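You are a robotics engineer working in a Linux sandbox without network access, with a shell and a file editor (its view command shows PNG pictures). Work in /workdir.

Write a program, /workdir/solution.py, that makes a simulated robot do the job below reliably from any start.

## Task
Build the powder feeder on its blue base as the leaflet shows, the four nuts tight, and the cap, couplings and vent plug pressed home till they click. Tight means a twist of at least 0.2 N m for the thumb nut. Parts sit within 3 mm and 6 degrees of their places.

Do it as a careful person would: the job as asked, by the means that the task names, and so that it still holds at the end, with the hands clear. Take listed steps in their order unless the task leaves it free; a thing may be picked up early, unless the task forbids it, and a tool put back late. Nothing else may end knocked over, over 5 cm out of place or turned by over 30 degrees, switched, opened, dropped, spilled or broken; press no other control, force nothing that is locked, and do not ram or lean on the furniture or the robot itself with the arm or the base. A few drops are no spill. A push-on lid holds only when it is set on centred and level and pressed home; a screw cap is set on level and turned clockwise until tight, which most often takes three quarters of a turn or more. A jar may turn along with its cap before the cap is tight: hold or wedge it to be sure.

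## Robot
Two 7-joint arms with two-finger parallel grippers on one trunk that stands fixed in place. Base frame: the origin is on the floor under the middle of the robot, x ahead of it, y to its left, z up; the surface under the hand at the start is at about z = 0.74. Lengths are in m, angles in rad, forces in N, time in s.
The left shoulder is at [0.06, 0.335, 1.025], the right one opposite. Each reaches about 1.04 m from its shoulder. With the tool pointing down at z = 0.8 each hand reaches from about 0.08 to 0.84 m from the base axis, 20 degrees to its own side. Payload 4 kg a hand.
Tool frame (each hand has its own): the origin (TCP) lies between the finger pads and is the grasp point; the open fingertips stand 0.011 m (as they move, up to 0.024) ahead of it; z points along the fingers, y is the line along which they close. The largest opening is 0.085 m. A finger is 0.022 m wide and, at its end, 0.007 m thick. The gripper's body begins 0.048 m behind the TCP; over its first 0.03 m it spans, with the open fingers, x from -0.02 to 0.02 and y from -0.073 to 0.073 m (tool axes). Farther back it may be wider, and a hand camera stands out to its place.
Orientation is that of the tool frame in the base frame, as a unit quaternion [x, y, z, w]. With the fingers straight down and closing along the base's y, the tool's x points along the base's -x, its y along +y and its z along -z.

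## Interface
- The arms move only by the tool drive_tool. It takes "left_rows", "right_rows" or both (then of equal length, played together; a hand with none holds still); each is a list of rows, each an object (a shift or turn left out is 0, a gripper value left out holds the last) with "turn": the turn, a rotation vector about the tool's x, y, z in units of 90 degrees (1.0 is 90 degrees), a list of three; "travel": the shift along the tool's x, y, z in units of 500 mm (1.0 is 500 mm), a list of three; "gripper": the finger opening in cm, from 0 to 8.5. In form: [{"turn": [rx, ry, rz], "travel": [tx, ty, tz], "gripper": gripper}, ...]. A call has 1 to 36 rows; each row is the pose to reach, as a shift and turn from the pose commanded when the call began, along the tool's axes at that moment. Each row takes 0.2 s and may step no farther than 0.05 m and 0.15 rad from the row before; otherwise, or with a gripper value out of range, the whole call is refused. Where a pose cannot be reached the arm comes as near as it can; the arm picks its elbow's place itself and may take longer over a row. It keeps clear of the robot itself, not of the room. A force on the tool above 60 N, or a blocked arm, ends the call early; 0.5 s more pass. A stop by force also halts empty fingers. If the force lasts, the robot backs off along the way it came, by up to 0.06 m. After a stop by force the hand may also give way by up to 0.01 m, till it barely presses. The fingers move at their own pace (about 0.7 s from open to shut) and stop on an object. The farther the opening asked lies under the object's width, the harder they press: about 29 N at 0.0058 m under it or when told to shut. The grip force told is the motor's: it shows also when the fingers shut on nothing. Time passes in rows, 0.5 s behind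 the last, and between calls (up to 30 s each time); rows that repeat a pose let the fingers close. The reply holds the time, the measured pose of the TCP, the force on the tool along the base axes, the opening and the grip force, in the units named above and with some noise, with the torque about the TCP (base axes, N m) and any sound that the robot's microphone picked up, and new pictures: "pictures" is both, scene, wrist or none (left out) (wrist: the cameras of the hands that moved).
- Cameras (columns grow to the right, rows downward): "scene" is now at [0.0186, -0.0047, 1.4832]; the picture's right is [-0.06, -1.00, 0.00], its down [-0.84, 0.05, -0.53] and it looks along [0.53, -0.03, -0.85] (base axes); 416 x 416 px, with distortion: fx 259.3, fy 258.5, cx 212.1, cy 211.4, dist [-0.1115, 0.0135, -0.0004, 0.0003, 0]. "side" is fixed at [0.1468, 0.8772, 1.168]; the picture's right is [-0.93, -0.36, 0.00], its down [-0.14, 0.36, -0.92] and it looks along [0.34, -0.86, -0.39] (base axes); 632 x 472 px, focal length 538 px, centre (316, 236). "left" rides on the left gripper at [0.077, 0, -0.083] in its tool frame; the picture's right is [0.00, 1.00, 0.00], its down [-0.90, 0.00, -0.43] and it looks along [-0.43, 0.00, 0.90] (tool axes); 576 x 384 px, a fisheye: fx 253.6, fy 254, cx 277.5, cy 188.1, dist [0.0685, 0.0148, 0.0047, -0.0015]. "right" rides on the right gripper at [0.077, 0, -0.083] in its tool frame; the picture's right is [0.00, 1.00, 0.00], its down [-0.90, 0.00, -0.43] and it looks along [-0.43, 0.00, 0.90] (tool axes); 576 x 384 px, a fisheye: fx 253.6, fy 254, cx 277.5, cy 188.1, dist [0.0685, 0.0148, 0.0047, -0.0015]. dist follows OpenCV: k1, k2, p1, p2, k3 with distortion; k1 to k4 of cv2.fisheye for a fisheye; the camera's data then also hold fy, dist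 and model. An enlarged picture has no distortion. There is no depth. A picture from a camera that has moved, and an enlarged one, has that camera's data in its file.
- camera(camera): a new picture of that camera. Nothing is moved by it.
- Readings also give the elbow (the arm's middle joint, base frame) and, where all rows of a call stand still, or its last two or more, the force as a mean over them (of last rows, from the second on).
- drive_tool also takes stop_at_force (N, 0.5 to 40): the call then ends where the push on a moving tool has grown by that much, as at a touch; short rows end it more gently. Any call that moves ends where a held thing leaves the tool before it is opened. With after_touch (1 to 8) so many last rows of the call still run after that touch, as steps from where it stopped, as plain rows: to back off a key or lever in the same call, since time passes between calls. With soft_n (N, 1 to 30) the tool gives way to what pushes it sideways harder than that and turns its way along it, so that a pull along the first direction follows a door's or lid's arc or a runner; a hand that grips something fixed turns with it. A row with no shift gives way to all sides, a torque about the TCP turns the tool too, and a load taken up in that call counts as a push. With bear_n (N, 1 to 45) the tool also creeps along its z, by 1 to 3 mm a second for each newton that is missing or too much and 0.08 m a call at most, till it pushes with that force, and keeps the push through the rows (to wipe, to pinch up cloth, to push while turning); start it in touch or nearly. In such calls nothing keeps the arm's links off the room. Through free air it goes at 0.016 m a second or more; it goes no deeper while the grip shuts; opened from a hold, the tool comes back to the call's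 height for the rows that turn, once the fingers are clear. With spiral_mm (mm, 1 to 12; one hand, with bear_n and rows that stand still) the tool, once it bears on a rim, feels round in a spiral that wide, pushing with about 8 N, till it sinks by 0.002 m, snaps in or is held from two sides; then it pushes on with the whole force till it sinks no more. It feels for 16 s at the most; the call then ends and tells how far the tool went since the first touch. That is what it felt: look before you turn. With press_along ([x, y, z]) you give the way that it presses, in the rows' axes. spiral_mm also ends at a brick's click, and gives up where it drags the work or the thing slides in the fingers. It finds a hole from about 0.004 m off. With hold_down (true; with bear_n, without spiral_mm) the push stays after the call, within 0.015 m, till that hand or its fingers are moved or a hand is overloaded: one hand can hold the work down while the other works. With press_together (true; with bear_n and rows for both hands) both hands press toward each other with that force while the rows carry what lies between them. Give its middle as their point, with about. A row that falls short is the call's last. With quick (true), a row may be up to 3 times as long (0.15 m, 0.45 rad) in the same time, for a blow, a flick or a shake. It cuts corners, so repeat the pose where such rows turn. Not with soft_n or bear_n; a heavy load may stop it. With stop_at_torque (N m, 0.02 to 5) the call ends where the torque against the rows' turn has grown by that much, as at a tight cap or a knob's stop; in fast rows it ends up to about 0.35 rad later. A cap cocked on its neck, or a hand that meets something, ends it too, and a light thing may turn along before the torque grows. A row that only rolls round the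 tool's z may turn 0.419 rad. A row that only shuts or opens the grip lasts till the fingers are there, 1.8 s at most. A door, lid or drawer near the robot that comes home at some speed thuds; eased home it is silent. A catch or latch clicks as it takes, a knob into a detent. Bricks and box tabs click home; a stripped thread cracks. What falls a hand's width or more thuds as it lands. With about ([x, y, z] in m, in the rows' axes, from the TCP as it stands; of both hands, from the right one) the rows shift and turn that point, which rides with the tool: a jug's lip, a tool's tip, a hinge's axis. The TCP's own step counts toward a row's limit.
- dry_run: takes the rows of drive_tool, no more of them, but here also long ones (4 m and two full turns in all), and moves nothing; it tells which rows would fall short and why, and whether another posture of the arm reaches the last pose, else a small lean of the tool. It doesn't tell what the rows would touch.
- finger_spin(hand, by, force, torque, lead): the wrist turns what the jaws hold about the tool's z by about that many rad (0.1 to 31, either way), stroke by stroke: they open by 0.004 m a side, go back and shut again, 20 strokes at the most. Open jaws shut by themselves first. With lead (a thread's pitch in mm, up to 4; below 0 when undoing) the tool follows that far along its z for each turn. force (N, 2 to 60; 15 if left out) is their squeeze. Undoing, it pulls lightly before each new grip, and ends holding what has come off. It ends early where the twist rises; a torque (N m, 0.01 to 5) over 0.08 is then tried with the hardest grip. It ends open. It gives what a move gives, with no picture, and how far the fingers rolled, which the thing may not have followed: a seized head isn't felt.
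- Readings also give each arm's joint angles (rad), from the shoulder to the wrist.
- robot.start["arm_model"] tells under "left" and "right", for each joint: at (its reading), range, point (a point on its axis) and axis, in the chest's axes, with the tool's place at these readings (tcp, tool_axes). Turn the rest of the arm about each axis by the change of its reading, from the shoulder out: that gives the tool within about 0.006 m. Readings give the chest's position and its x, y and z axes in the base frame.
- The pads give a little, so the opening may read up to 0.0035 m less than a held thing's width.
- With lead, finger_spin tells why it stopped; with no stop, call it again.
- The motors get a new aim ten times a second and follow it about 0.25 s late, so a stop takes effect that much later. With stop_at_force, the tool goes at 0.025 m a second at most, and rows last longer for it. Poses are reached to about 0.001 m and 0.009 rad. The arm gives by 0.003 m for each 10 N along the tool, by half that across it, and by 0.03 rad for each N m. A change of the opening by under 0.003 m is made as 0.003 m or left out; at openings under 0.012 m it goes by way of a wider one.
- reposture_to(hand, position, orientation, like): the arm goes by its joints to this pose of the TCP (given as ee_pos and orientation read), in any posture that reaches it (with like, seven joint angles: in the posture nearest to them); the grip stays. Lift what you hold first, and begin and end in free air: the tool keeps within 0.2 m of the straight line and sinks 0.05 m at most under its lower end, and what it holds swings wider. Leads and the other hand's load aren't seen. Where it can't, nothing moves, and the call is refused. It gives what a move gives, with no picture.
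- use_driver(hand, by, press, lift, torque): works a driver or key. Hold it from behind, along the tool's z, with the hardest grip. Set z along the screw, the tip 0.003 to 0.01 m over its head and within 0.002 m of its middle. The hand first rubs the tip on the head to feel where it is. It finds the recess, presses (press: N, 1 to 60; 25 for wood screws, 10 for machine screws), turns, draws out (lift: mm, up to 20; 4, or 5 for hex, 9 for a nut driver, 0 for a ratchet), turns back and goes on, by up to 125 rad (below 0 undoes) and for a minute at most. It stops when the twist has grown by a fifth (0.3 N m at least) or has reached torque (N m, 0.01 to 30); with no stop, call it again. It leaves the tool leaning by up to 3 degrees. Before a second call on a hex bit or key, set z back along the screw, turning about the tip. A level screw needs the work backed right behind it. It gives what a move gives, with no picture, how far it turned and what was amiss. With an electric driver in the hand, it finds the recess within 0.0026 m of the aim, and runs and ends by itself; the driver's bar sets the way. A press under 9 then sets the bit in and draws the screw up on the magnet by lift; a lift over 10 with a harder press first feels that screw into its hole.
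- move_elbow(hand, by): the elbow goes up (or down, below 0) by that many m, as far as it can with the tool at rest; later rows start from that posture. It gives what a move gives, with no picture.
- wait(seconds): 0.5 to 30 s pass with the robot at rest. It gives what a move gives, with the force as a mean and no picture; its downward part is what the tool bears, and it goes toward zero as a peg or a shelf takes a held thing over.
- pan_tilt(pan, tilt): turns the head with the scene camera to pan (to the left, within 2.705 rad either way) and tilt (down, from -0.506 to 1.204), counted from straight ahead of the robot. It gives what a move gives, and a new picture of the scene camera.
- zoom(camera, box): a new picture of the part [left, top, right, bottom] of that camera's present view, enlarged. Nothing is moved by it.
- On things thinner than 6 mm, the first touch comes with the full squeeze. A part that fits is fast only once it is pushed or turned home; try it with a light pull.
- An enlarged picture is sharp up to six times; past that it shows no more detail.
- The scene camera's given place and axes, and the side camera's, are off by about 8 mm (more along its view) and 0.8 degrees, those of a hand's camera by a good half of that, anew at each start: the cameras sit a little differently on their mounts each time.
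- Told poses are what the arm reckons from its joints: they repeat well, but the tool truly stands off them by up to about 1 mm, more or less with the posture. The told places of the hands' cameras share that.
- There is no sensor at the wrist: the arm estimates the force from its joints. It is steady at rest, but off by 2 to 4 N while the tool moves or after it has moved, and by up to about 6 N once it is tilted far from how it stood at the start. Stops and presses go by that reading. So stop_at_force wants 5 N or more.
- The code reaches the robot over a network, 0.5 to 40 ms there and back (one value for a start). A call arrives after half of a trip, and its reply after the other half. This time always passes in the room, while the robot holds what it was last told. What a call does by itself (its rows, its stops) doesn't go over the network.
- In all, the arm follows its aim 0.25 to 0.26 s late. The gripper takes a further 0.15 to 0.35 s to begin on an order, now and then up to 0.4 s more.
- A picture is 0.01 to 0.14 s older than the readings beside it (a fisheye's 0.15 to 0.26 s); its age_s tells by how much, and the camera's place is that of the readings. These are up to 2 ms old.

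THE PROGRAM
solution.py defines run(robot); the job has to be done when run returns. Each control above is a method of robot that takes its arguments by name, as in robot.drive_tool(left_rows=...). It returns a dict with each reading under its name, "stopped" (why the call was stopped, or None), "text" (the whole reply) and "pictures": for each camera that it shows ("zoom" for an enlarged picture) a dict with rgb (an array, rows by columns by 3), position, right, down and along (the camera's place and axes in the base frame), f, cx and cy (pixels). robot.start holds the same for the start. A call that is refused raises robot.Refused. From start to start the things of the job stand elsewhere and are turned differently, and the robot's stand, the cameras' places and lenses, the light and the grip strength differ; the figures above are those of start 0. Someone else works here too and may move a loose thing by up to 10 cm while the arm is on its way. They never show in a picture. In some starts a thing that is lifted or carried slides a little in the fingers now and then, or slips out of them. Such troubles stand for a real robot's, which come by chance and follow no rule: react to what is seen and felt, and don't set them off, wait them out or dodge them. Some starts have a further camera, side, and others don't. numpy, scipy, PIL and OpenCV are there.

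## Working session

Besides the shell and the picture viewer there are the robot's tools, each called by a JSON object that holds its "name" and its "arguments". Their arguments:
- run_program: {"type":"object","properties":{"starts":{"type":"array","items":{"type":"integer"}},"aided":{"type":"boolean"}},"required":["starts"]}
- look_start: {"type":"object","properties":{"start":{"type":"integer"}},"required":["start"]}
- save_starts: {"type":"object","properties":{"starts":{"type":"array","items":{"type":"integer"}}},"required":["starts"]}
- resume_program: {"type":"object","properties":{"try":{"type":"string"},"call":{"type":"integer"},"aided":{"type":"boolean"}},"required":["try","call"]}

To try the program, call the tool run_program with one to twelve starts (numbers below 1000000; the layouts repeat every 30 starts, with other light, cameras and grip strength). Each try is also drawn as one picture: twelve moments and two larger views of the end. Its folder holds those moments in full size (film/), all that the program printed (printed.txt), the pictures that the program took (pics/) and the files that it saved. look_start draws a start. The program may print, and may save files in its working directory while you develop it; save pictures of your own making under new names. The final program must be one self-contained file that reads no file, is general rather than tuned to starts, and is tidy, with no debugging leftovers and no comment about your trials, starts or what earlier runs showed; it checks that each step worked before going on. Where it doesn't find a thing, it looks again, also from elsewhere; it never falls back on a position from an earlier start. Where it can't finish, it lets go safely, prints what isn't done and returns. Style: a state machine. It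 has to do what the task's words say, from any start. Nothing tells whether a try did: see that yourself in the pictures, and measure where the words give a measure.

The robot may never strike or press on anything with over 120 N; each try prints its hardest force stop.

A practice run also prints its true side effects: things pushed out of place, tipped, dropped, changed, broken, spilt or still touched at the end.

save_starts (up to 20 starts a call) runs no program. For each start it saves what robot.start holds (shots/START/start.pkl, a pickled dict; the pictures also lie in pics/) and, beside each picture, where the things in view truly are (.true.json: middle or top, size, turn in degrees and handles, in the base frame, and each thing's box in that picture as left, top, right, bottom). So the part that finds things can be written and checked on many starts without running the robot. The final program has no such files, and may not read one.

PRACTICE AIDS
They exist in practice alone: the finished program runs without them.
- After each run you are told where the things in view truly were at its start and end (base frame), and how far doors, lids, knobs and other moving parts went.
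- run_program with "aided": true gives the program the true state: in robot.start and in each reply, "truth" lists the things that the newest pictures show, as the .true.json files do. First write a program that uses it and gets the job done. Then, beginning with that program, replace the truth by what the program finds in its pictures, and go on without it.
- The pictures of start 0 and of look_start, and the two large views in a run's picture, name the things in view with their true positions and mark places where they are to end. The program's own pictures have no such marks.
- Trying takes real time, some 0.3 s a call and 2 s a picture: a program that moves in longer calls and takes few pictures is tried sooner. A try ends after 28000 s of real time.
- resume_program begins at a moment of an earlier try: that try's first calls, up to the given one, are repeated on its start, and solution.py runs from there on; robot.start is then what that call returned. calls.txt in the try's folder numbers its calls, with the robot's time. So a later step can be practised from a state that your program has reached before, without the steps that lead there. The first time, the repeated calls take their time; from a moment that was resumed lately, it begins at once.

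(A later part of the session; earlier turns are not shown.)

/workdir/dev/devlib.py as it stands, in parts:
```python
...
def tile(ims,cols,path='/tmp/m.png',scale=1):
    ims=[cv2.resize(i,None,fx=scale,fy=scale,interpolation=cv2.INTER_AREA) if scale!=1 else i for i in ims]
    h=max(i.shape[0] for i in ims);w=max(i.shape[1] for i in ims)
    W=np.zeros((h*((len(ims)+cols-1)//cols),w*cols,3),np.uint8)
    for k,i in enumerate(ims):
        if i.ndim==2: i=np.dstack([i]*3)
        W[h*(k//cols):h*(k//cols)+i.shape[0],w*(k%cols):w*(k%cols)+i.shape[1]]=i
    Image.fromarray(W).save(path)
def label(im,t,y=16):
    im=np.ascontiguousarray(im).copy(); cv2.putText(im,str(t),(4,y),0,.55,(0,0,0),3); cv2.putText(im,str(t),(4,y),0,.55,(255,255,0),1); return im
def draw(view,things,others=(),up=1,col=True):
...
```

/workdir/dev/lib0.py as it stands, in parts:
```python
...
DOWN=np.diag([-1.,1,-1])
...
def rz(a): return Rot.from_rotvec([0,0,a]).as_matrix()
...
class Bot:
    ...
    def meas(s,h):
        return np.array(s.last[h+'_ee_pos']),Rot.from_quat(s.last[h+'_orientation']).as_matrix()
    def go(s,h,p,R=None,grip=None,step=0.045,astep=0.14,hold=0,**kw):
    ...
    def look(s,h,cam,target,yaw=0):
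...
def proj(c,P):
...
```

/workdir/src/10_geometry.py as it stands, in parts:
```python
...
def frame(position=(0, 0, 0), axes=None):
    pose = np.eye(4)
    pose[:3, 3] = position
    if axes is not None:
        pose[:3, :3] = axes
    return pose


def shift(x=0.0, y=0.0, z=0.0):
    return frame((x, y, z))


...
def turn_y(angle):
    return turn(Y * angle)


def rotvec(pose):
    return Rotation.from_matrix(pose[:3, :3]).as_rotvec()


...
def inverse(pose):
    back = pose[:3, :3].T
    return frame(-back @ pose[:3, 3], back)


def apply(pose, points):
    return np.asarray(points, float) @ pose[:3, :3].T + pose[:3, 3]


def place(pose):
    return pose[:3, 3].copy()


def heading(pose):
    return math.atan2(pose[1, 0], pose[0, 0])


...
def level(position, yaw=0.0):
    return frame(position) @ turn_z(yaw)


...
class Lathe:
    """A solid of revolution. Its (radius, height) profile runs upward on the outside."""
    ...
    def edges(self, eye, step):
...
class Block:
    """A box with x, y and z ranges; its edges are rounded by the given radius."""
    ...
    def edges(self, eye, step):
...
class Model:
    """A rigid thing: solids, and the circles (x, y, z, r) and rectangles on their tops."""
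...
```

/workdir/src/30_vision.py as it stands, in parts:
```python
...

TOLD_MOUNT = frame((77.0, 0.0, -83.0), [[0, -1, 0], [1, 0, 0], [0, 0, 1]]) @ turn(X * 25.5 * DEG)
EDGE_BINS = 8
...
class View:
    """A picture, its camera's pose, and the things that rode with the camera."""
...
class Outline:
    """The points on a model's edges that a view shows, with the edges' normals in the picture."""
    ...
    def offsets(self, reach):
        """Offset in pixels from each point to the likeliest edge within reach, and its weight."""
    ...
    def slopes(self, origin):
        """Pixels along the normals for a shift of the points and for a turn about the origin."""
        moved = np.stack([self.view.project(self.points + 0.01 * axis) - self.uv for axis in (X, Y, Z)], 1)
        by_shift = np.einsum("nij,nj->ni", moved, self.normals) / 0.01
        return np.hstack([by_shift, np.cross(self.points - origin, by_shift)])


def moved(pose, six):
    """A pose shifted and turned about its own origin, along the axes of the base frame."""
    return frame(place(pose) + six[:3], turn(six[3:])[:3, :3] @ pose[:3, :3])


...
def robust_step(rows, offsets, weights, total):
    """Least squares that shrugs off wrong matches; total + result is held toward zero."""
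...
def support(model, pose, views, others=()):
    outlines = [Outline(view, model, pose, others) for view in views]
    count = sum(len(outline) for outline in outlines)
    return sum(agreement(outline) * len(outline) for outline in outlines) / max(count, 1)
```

View /tmp/m.png

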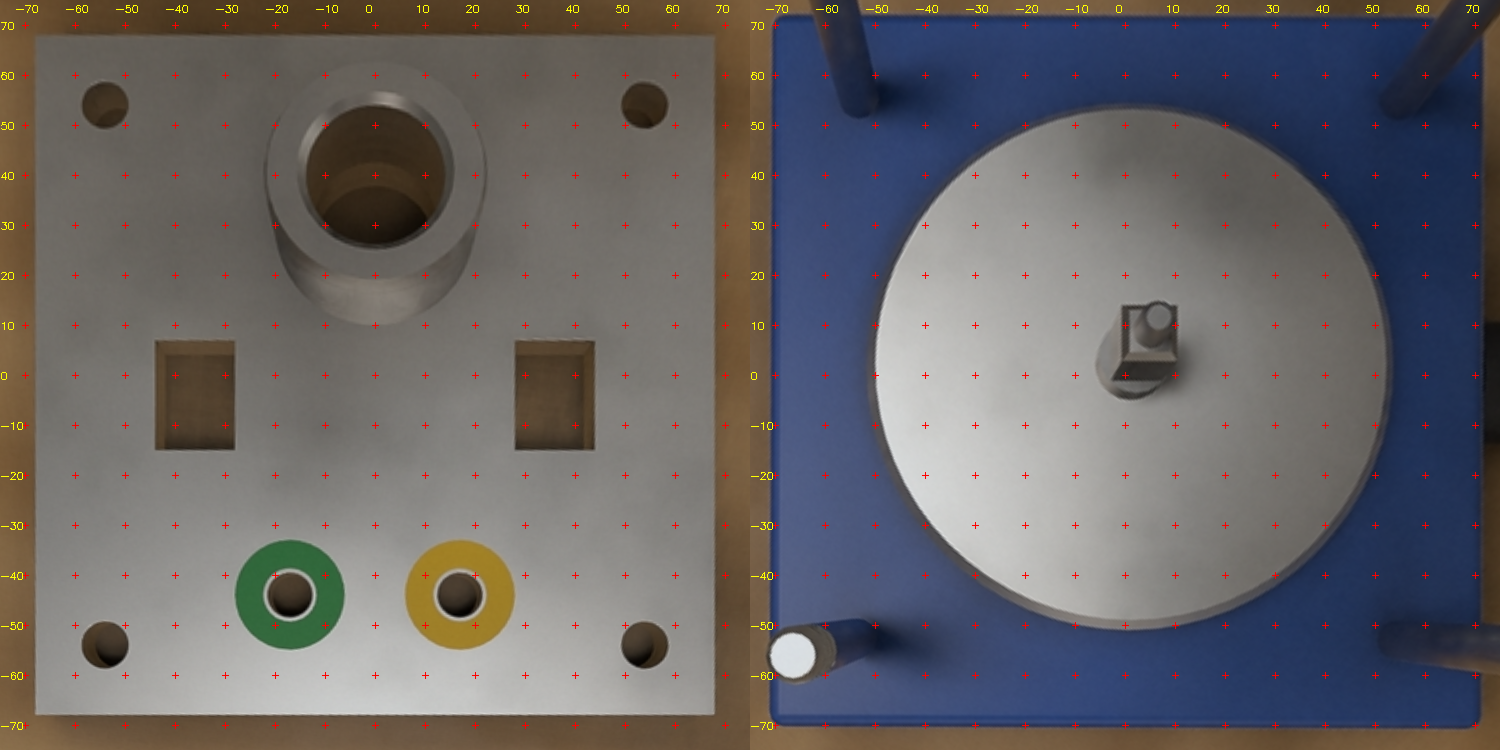

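```bash
cd /workdir; sed -i 's/turn(X \* 25.5 \* DEG)/turn(-X * 25.5 * DEG)/' src/30_vision.py
cat >> dev/devlib.py <<'E'
from scipy.spatial import cKDTree
def fit_dims(build,P,pose,views,spread=(3,3,0,0,0,.1),reaches=(2,1.5,1,1,.7,.5,.4,.3,.3),sp=2.0,fixed=(),others=(),vfree=0.15):
    "P: dict of params; each view gets a little own shift"
    P=dict(P); names=[n for n in P if n not in fixed]; n=len(names); nv=len(views)
    S=np.r_[spread,[sp]*n,[vfree]*(3*nv)]; tot=np.zeros(len(S)); dv=np.zeros((nv,3))
    for reach in reaches:
        m=build(**P); ms=[build(**{**P,k:P[k]+1e-4}) for k in names]
        rows=[];offs=[];ws=[]
        for iv,v in enumerate(views):
            pv=shift(*dv[iv])@pose
            o=Outline(v,m,pv,others)
            if len(o)<5: continue
            px=max(reach*o.scale,1.5); a,w=o.offsets(px)
            eye=apply(inverse(pv),v.eye); L=m.edges(eye,5.0/o.scale)[0]; idx=cKDTree(L).query(o.local)[1]
            sl=o.slopes(place(pv)); J=np.zeros((len(o),n+3*nv))
            for j,mm in enumerate(ms):
                L2=mm.edges(eye,5.0/o.scale)[0]
                if len(L2)!=len(L): continue
                J[:,j]=(((L2[idx]-L[idx])/1e-4)@pose[:3,:3].T*sl[:,:3]).sum(1)
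            J[:,n+3*iv:n+3*iv+3]=sl[:,:3]
            rows.append(np.hstack([sl,J])*S/px);offs.append(a/px);ws.append(w)
        ch=robust_step(np.vstack(rows),np.concatenate(offs),np.concatenate(ws),tot); tot+=ch; ch=ch*S
        pose=moved(pose,ch[:6]); dv+=ch[6+n:].reshape(-1,3)
        for j,k in enumerate(names): P[k]+=ch[6+j]
    m=build(**P)
    print({k:round(float(x),2) for k,x in P.items()},place(pose),round(heading(pose)/DEG,2),'sup',np.array([support(m,shift(*d)@pose,[v],others) for v,d in zip(views,dv)]))
    return P,pose,m,dv
E
sed -i '/^print(TOLD_MOUNT)/d' /tmp/c1.py; python3 /tmp/c1.py | grep -E 'left|right'; cat > /tmp/c2.py <<'E'
exec(open('/tmp/c1.py').read().split("if __name__")[0])
M=pickle.load(open('/workdir/dev/mount0.pkl','rb'))
S=pickle.load(open('/workdir/runs/005_start0/survey.pkl','rb'))
for k,(z,t,(p,R)) in list(S.items())[:6]:
    v=View(z); print(k,R.T@(place(v.tool)-p*1000),rotvec(inverse(frame(axes=R))@v.tool)*1000)
def cover(w,t,hs,hr,by,br,bh,bc,bi,bic,bicz,sx,sy,sw,sl,px,py,pr,pr2,pr3):
    return Model([Block((-w,w),(-w,w),(0,t),'m'),Lathe([(br,t),(br,bh-bc),(br-bc,bh),(bi+bic,bh),(bi,bh-bicz),(bi,t-.1)],'m',at=(0,by,0))],
      circles=[(a*hs,b*hs,t,hr) for a in(-1,1) for b in(-1,1)]+[(a*px,py,t,r) for a in(-1,1) for r in(pr,pr2,pr3)],slots=[(a*sx,sy,t,sw,sl) for a in(-1,1)])
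V=[View(d['zoom'],M['left']) for d in D if d['h']=='left' and d['name']=='cover']+[View(S['chamber cover',k][0],M['left']) for k in(0,1)]
P,pose,m,dv=fit_dims(cover,dict(w=68,t=10,hs=54,hr=4.6,by=30,br=20,bh=32,bc=.5,bi=12.5,bic=1.5,bicz=1.5,sx=36,sy=-4,sw=16,sl=22,px=17,py=-44,pr=4.3,pr2=5.3,pr3=11),level((484.4,71.5,740),-84.25*DEG),V,fixed=('w',),reaches=(1,1,.7,.5,.4,.3,.3))
a=draw(V[-1],[(m,shift(*dv[-1])@pose)],up=1.5)
def base(w,h,ro,pr,ph,pc,hs,sr,sh,sc,r1,h1,q,h2,r3,h3,c3,cr,cz,cl):
    return Model([Block((-w,w),(-w,w),(0,h),'m',ro),Lathe([(0,h),(pr,h),(pr,ph-pc),(pr-pc,ph),(0,ph)],'m'),
       *[Lathe([(0,h),(sr,h),(sr,sh-sc),(sr-sc,sh),(0,sh)],'m',at=(a*hs,b*hs,0)) for a in(-1,1) for b in(-1,1)],
       Lathe([(0,ph),(r1,ph),(r1,h1),(0,h1)],'m'),Block((-q,q),(-q,q),(h1,h2),'m'),Lathe([(0,h2),(r3,h2),(r3,h3-c3),(r3-c3,h3),(0,h3)],'m'),
       Lathe([(0,w),(cr,w),(cr,cl),(0,cl)],'m',at=(0,0,cz),axes=turn_y(90*DEG)[:3,:3])])
V=[View(d['zoom'],M['left']) for d in D if d['h']=='left' and d['name']=='base']
P,pose,m,dv=fit_dims(base,dict(w=72,h=28,ro=1.5,pr=52,ph=32,pc=1,hs=54,sr=4,sh=107,sc=.8,r1=7,h1=42,q=5,h2=58,r3=3,h3=68,c3=.5,cr=11,cz=14,cl=108),level((400.7,-100.4,740),4*DEG),V,fixed=('w',),reaches=(3,3,2,2,1.5,1,1,.7,.5,.4,.3,.3),sp=4)
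b=draw(V[0],[(m,shift(*dv[0])@pose)],up=1.5)
tile([a,b],2)
E
python3 /tmp/c2.py
```

```text
left [484.4   71.52 740.  ] -84.25126341219163 [ 73.93  -3.8  -77.63] [-0.24 -0.49 -0.12]
right [484.09  72.94 740.  ] -84.00667103914232 [ 76.    -0.75 -77.53] [-0.02  0.23  0.08]
('feeder drive base', 0) [-0.88  0.66 -0.26] [ 1.7  -0.08  0.48]
('feeder drive base', 1) [-1.07  0.69 -0.3 ] [ 0.89 -0.1  -2.37]
('glide ring', 0) [0.09 0.33 0.59] [ 0.44 -2.12 -1.7 ]
('glide ring', 1) [-0.03  0.16  0.85] [ 0.9   0.2  -1.52]
('metering disc', 0) [-0.36  0.47  0.54] [-0.45 -1.45 -0.81]
('metering disc', 1) [-0.13  0.14  0.59] [ 0.49 -1.06 -1.23]
{'w': 68.0, 't': 10.02, 'hs': 53.98, 'hr': 4.57, 'by': 29.99, 'br': 20.02, 'bh': 32.62, 'bc': 0.8, 'bi': 12.38, 'bic': 1.53, 'bicz': 1.59, 'sx': 35.98, 'sy': -4.02, 'sw': 15.89, 'sl': 21.86, 'px': 17.0, 'py': -44.0, 'pr': 4.32, 'pr2': 5.43, 'pr3': 10.8} [484.43  71.57 740.  ] -84.25 sup [0.95 0.94 0.92 0.94 0.91 0.96 0.93 0.93 0.95 0.88 0.94 0.95 0.9 ]
{'w': 72.0, 'h': 29.94, 'ro': 3.3, 'pr': 52.04, 'ph': 34.82, 'pc': 1.98, 'hs': 54.01, 'sr': 3.93, 'sh': 107.0, 'sc': 0.99, 'r1': 6.95, 'h1': 43.33, 'q': 4.82, 'h2': 62.04, 'r3': 2.86, 'h3': 66.88, 'c3': -0.23, 'cr': 12.76, 'cz': 15.75, 'cl': 106.29} [ 400.54 -100.28  740.  ] 3.79 sup [0.85 0.84 0.82 0.87 0.84 0.89 0.85 0.86 0.88 0.78 0.87]
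```

View /tmp/m.png

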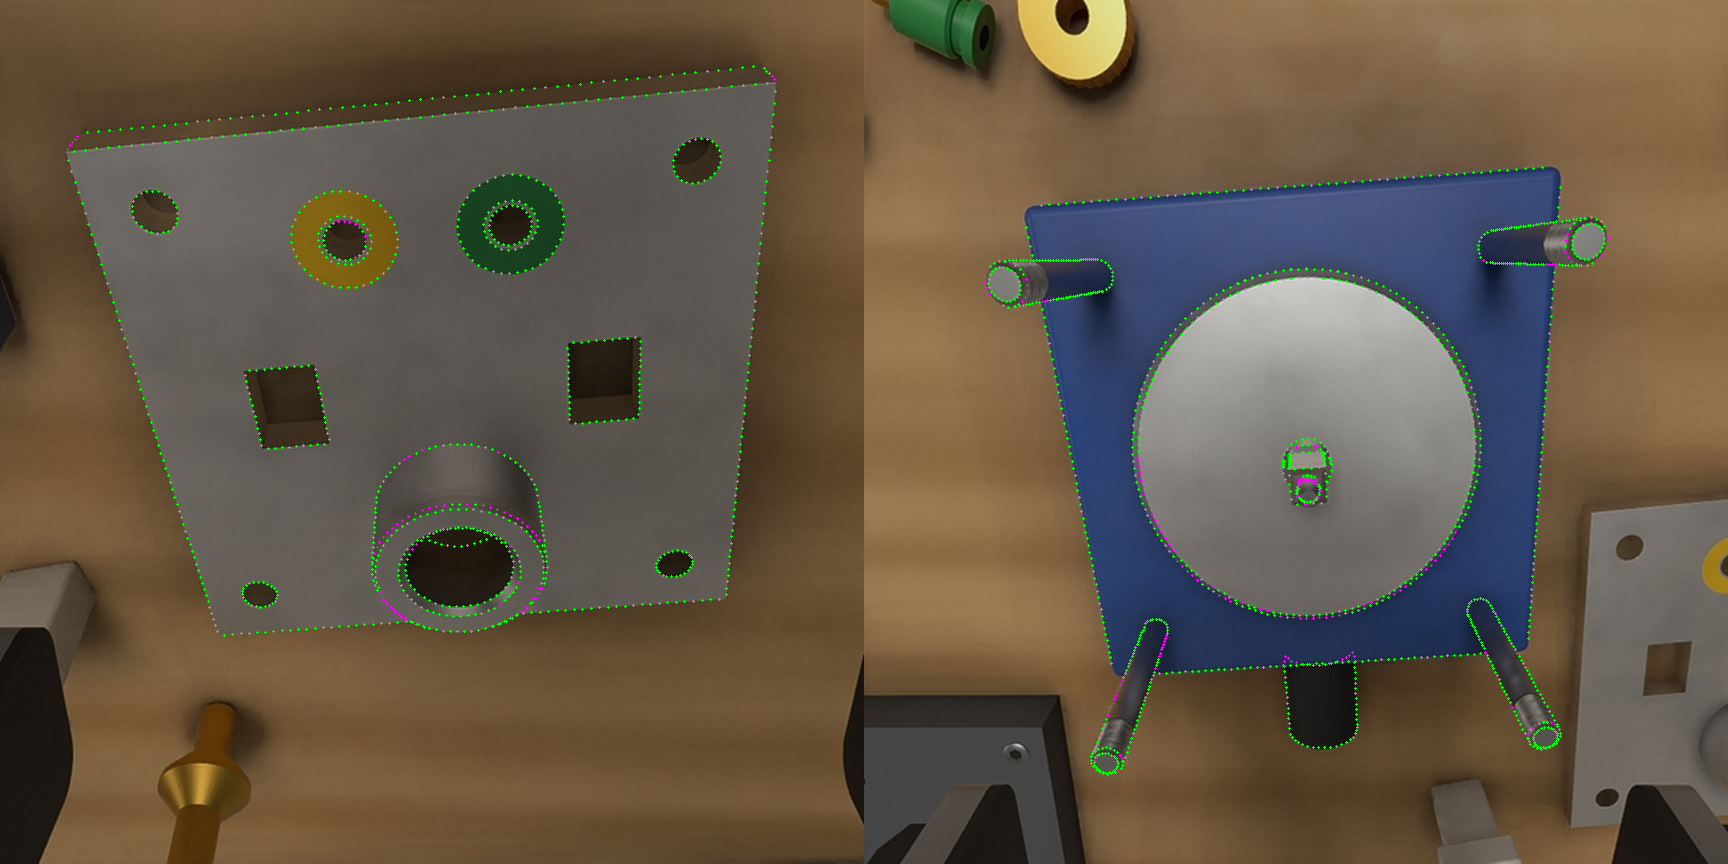

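```bash
cd /workdir
cat dev/lib0.py > solution.py; cat >> solution.py <<'E'
import pickle
def zoom_at(robot,cam,c,P,half):
    u=proj(c,P)[0]; d=np.linalg.norm(np.array(P)-c['position']); h=half/d*c['f']
    W,H=c['rgb'].shape[1],c['rgb'].shape[0]
    box=[max(0,u[0]-h),max(0,u[1]-h),min(W,u[0]+h),min(H,u[1]+h)]
    return robot.zoom(camera=cam,box=[int(x) for x in box])
def run(robot):
    b=Bot(robot); out={}
    def shot(h,n,P,s,yaw,el,dist):
        P=np.array(P); a=np.radians(yaw); e=np.radians(el)
        cam=P+dist*np.array([-np.cos(e)*np.cos(a),-np.cos(e)*np.sin(a),np.sin(e)])
        r=b.look(h,cam,P,a)
        b.cmd[h]=b.meas(h)
        r=robot.wait(seconds=0.5); b.last=r
        c=robot.camera(camera=h)['pictures'][h]
        z=zoom_at(robot,h,c,P,s)['pictures']['zoom']
        out.setdefault(n,[]).append((h,z,b.meas(h)))
    def up(h):
        p,R=b.cmd[h]; b.go(h,[p[0],p[1],1.0],R)
    b.go('left',[0.42,0.45,1.04],rz(0.8)@DOWN)
    def low(h,n,P,s,yaw,el=22,dist=0.24):
        shot(h,n,P,s,yaw,60,dist+.08)
        out[n].pop()
        shot(h,n,P,s,yaw,el,dist); up(h)
    low('right','funnel',(0.579,-0.536,0.768),0.04,-20,24,0.24)
    low('right','sieve',(0.457,-0.507,0.75),0.035,-20,24,0.28)
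    low('right','vent',(0.44,-0.375,0.75),0.03,-20,30,0.24)
    low('right','yellow',(0.335,-0.45,0.75),0.03,-20,30,0.24)
    low('right','lid',(0.711,-0.313,0.75),0.035,-20,27,0.3)
    for yaw in (-10,-100,-170):
        shot('right','rack',(0.565,-0.31,0.765),0.12,yaw,70,0.27)
    for yaw in (-170,-90,0):
        shot('right','shaft',(0.400,-0.099,0.795),0.03,yaw,55,0.2)
    up('right')
    low('right','shaft',(0.400,-0.099,0.795),0.03,0,28,0.2)
    b.go('right',[0.42,-0.45,1.04],DOWN)
    low('left','stirrer',(0.603,0.004,0.776),0.045,-10,24,0.3)
    low('left','white',(0.549,-0.036,0.767),0.04,-10,25,0.3)
    low('left','cap',(0.31,0.04,0.747),0.03,20,35,0.2)
    low('left','glide',(0.378,0.251,0.745),0.03,20,32,0.2)
    low('left','disc',(0.336,0.384,0.749),0.05,20,30,0.22)
    pickle.dump(out,open('low.pkl','wb'))
E
```

```text
(no output)
```

{"name": "run_program", "arguments": {"starts": [0]}}

```text
start 0: the program ran to its end; ended at 105 s after 126 calls; force stops 0; side effects: none; picture: runs/008_start0/film.png
truly, at the start (base frame, m): feeder drive base middle [0.418, -0.099, 0.793], turned 4.0 degrees; glide ring middle [0.378, 0.251, 0.745], turned 87.0 degrees; metering disc middle [0.336, 0.384, 0.749], turned -155.0 degrees; chamber ring middle [0.514, 0.247, 0.766], turned 96.0 degrees; chamber cover middle [0.484, 0.071, 0.756], turned -84.0 degrees; white spreader shoe middle [0.549, -0.036, 0.767], turned 12.0 degrees; black suction shoe middle [0.638, -0.089, 0.767], turned 132.0 degrees; hopper funnel middle [0.579, -0.536, 0.768], turned 176.0 degrees; stirrer cone middle [0.603, 0.004, 0.776], turned -147.0 degrees; sight tube middle [0.547, 0.363, 0.768], turned -105.0 degrees; powder sieve middle [0.457, -0.507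, 0.75], turned -44.0 degrees; hopper lid middle [0.711, -0.313, 0.75], turned 27.0 degrees; red hub cap middle [0.31, 0.04, 0.747], turned -86.0 degrees; thumb nut middle [0.47, -0.305, 0.747], turned -135.0 degrees; thumb nut middle [0.307, -0.241, 0.747], turned 141.0 degrees; thumb nut middle [0.289, -0.161, 0.747], turned -4.0 degrees
truly, at the end (base frame, m): feeder drive base middle [0.418, -0.099, 0.793], turned 4.0 degrees; glide ring middle [0.378, 0.251, 0.745], turned 87.0 degrees; metering disc middle [0.336, 0.384, 0.749], turned -155.0 degrees; chamber ring middle [0.514, 0.247, 0.766], turned 96.0 degrees; chamber cover middle [0.484, 0.071, 0.756], turned -84.0 degrees; white spreader shoe middle [0.549, -0.036, 0.767], turned 12.0 degrees; black suction shoe middle [0.638, -0.089, 0.767], turned 132.0 degrees; hopper funnel middle [0.579, -0.536, 0.768], turned 176.0 degrees; stirrer cone middle [0.603, 0.004, 0.776], turned -147.0 degrees; sight tube middle [0.547, 0.363, 0.768], turned -105.0 degrees; powder sieve middle [0.457, -0.507, 0.75], turned -44.0 degrees; hopper lid middle [0.711, -0.313, 0.75], turned 27.0 degrees; red hub cap middle [0.31, 0.04, 0.747], turned -86.0 degrees; thumb nut middle [0.47, -0.305, 0.747], turned -135.0 degrees; thumb nut middle [0.307, -0.241, 0.747], turned 141.0 degrees; thumb nut middle [0.289, -0.161, 0.747], turned -4.0 degrees
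```

```bash
cd /workdir; cat > /tmp/c3.py <<'E'
exec(open('/workdir/dev/devlib.py').read())
L=pickle.load(open(glob.glob('/workdir/runs/008*/low.pkl')[0],'rb'))
ims=[]
for n,l in L.items():
    for h,z,(p,R) in l:
        v=View(z); 
        if n in('rack','shaft'): print(h,R.T@(place(v.tool)-p*1000),(place(v.tool)-p*1000))
        if n not in('rack','shaft') or z is l[-1][1]: ims.append(label(z['rgb'][::-1,::-1],n))
tile(ims,4,scale=.8)
E
python3 /tmp/c3.py
```

```text
right [-0.68  0.81 -0.3 ] [0.84 0.68 0.23]
right [ 0.45  0.74 -0.5 ] [0.8  0.26 0.54]
right [ 1.01 -0.65 -0.55] [0.82 0.8  0.64]
right [ 1.09 -0.15 -0.72] [1.15 0.36 0.52]
right [ 0.67  0.76 -0.74] [0.76 0.78 0.61]
right [-1.04  0.72 -0.23] [0.99 0.72 0.39]
right [-0.69  0.8  -0.03] [0.54 0.8  0.43]
```

View /tmp/m.png

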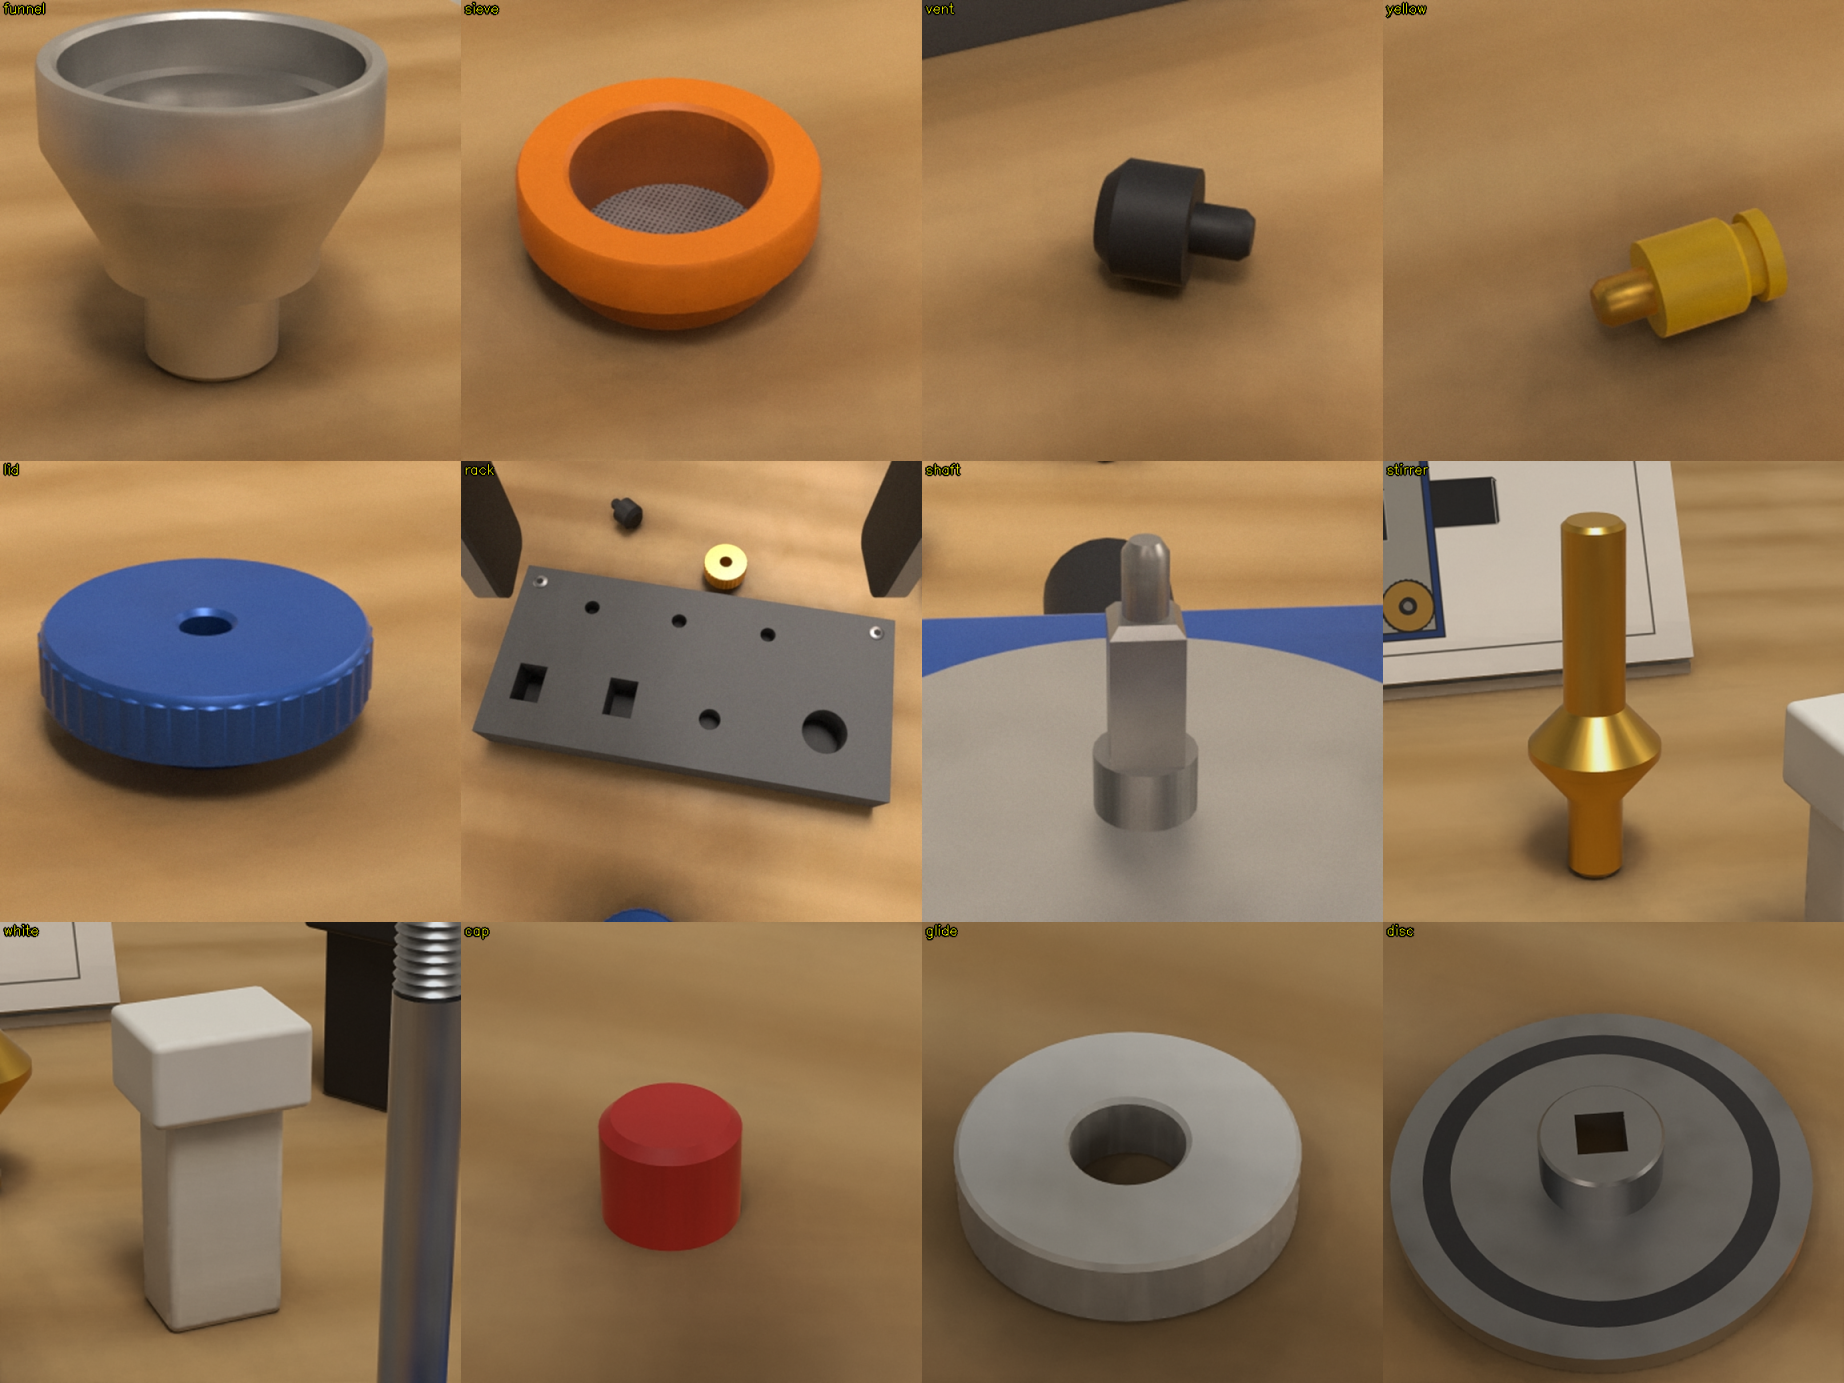

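```bash
cd /workdir; cat > /tmp/c4.py <<'E'
exec(open('/workdir/dev/devlib.py').read())
M=pickle.load(open('/workdir/dev/mount0.pkl','rb'))
S=pickle.load(open('/workdir/runs/005_start0/survey.pkl','rb'))
L=pickle.load(open(glob.glob('/workdir/runs/008*/low.pkl')[0],'rb'))
def views(s,l):
    V=[]
    if s:
        for k in(0,1):
            z=S[s,k][0]; V.append(View(z,M['left' if z['position'][1]>0.05 else 'right']))
    if l: V+=[View(z,M[h]) for h,z,_ in L[l]]
    return V
ims=[]
RE=(2,2,1.5,1.5,1,1,.7,.5,.4,.3,.3)
def go(n,b,P,xy,s,l,yaw=0,fixed=(),pose=None,spread=(3,3,0,0,0,.1),show=-1):
    V=views(s,l); print(n,end=' ')
    pose=level((*xy,740),yaw*DEG) if pose is None else pose
    P,pose,m,dv=fit_dims(b,P,pose,V,fixed=fixed,reaches=RE,vfree=.25,spread=spread)
    ims.append(label(draw(V[show],[(m,shift(*dv[show])@pose)])[::-1,::-1],n))
go('funnel',lambda a,b,c,d,e,f,g,h,i,j,k,l,m:Model([Lathe([(l,0),(a-1,0),(a,1),(a,b),(c,b),(d,e),(d,f-g),(d-g,f),(h+m,f),(h,f-m),(h,i),(j,i),(l,k)],'m')]),
   dict(a=12,b=16,c=19,d=29,e=40,f=56,g=.6,h=25.4,i=46,j=21,k=18,l=5.5,m=1.2),(579,-535),'hopper funnel','funnel')
go('sieve',lambda a,b,c,d,e,f,g,h:Model([Lathe([(0,0),(a-1,0),(a,1),(a,b),(c,b),(c,d-e),(c-e,d),(f+g,d),(f,d-g),(f,h),(0,h)],'m')]),
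   dict(a=20.6,b=8,c=26,d=20,e=.6,f=17,g=1,h=2),(457,-506),'powder sieve','sieve')
go('lid',lambda b,c,d,e,f,g:Model([Lathe([(f,0),(16,0),(16,b),(c,b),(c,d-e),(c-e,d),(f+g,d),(f,d-g)],'m')]),
   dict(b=8,c=28,d=20,e=.8,f=4.3,g=1),(711,-312),'hopper lid','lid')
go('stirrer',lambda a,b,c,d,e,f,g,h:Model([Lathe([(0,0),(a-1,0),(a,1),(a,b),(c,d),(e,f),(e,g-h),(e-h,g),(0,g)],'m')]),
   dict(a=5,b=16,c=13,d=27,e=6,f=37,g=73,h=1),(603,4),None,'stirrer',fixed=('g',))
go('shoe',lambda a,b,c,d,e,f,r,r2:Model([Block((-a,a),(-b,b),(0,c+3),'m',r2),Block((-d,d),(-e,e),(c,f),'m',r)]),
   dict(a=7.5,b=10.5,c=43,d=11,e=14,f=55,r=1.2,r2=1),(549,-36),'white spreader shoe','white',12)
go('cap',lambda a,b,c,d:Model([Lathe([(0,0),(a,0),(a,b),(c,d),(0,d)],'m')]),dict(a=9,b=12,c=7.5,d=14),(310,40),'red hub cap','cap')
go('glide',lambda a,b,c,d,e:Model([Lathe([(d,0),(a,0),(a,b-c),(a-c,b),(d+e,b),(d,b-e)],'m')]),dict(a=22,b=10,c=.6,d=7.5,e=.6),(378,251),'glide ring','glide')
go('disc',lambda a,b,c,d,e,f,g,h:Model([Lathe([(0,0),(a,0),(a,b),(c,b),(c,d-e),(c-e,d),(0,d)],'m')],circles=[(0,0,b,f),(0,0,b,g)],slots=[(0,0,d,h,h)]),
   dict(a=46,b=6,c=13,d=19,e=.6,f=33,g=39,h=10.6),(336,384),'metering disc','disc',-155)
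go('nut',lambda a,b,d:Model([Lathe([(d,0),(a,0),(a,b),(d,b)],'m')]),dict(a=14,b=15,d=4.3),(470,-304),'thumb nut',None)
go('ring',lambda a,b,d:Model([Lathe([(d,0),(a,0),(a,b),(d,b)],'m',clear=True)]),dict(a=58,b=52,d=52.6),(514,247),'chamber ring',None)
go('tube',lambda a,b,d:Model([Lathe([(d,0),(a,0),(a,b),(d,b)],'m',clear=True)]),dict(a=25,b=56,d=21),(547,363),'sight tube',None)
go('shaft',lambda ph,r1,h1,q,h2,q2,h2b,r3,h3b,r4,h3:Model([Lathe([(0,ph),(r1,ph),(r1,h1),(0,h1)],'m'),Block((-q,q),(-q,q),(h1,h2),'m'),Block((-q2,q2),(-q2,q2),(h2b-.01,h2b),'m'),Lathe([(0,h2b),(r3,h2b),(r3,h3b),(r4,h3),(0,h3)],'m')]),
   dict(ph=35,r1=7,h1=43.5,q=5,h2=61,q2=3.8,h2b=63,r3=3,h3b=72,r4=2,h3=74),(400.5,-99),None,'shaft',3.8)
tile(ims,4,scale=.8)
E
python3 /tmp/c4.py
```

```text
funnel {'a': 11.99, 'b': 17.79, 'c': 18.64, 'd': 28.73, 'e': 40.74, 'f': 55.84, 'g': -0.01, 'h': 25.51, 'i': 45.86, 'j': 20.96, 'k': 17.4, 'l': 5.6, 'm': 1.01} [ 580.7  -535.07  740.  ] 0.01 sup [0.93 0.8  0.74]
sieve {'a': 20.37, 'b': 9.55, 'c': 25.87, 'd': 19.71, 'e': 0.52, 'f': 16.95, 'g': 0.99, 'h': 1.98} [ 458.68 -504.78  740.  ] -0.01 sup [0.93 0.84 0.87]
lid {'b': 7.15, 'c': 27.58, 'd': 19.02, 'e': -0.02, 'f': 4.38, 'g': 0.23} [ 711.72 -310.78  740.  ] -0.0 sup [0.7  0.63 0.65]
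stirrer {'a': 5.23, 'b': 15.89, 'c': 12.97, 'd': 27.89, 'e': 5.92, 'f': 35.93, 'g': 73.0, 'h': 1.03} [603.45   4.42 740.  ] -0.0 sup [0.86]
shoe {'a': 6.75, 'b': 10.51, 'c': 40.31, 'd': 11.05, 'e': 14.03, 'f': 54.59, 'r': 1.26, 'r2': 0.47} [550.07 -35.07 740.  ] 12.49 sup [1.   0.32 0.76]
cap {'a': 8.98, 'b': 12.97, 'c': 7.5, 'd': 14.5} [310.47  39.97 740.  ] -0.0 sup [0.97 0.28 0.96]
glide {'a': 22.07, 'b': 8.63, 'c': -0.0, 'd': 7.45, 'e': -0.0} [378.13 250.6  740.  ] -0.0 sup [0.53 0.99 0.99]
disc {'a': 46.23, 'b': 5.26, 'c': 13.58, 'd': 18.3, 'e': 0.74, 'f': 33.16, 'g': 39.12, 'h': 10.49} [336.71 384.02 740.  ] -154.57 sup [0.97 0.9  0.96]
nut {'a': 13.94, 'b': 13.63, 'd': 4.31} [ 471.8  -302.48  740.  ] -0.0 sup [0.92 0.74]
ring {'a': 58.05, 'b': 50.79, 'd': 52.59} [515.08 247.2  740.  ] -0.01 sup [0.9  0.92]
tube {'a': 24.89, 'b': 56.03, 'd': 20.89} [547.56 362.5  740.  ] -0.03 sup [0.88 0.75]
shaft {'ph': 34.57, 'r1': 6.94, 'h1': 43.02, 'q': 4.8, 'h2': 61.48, 'q2': 3.63, 'h2b': 63.06, 'r3': 2.96, 'h3b': 71.45, 'r4': 1.99, 'h3': 72.98} [400.21 -99.2  740.  ] 4.03 sup [0.91 0.9  0.94 0.85]
```

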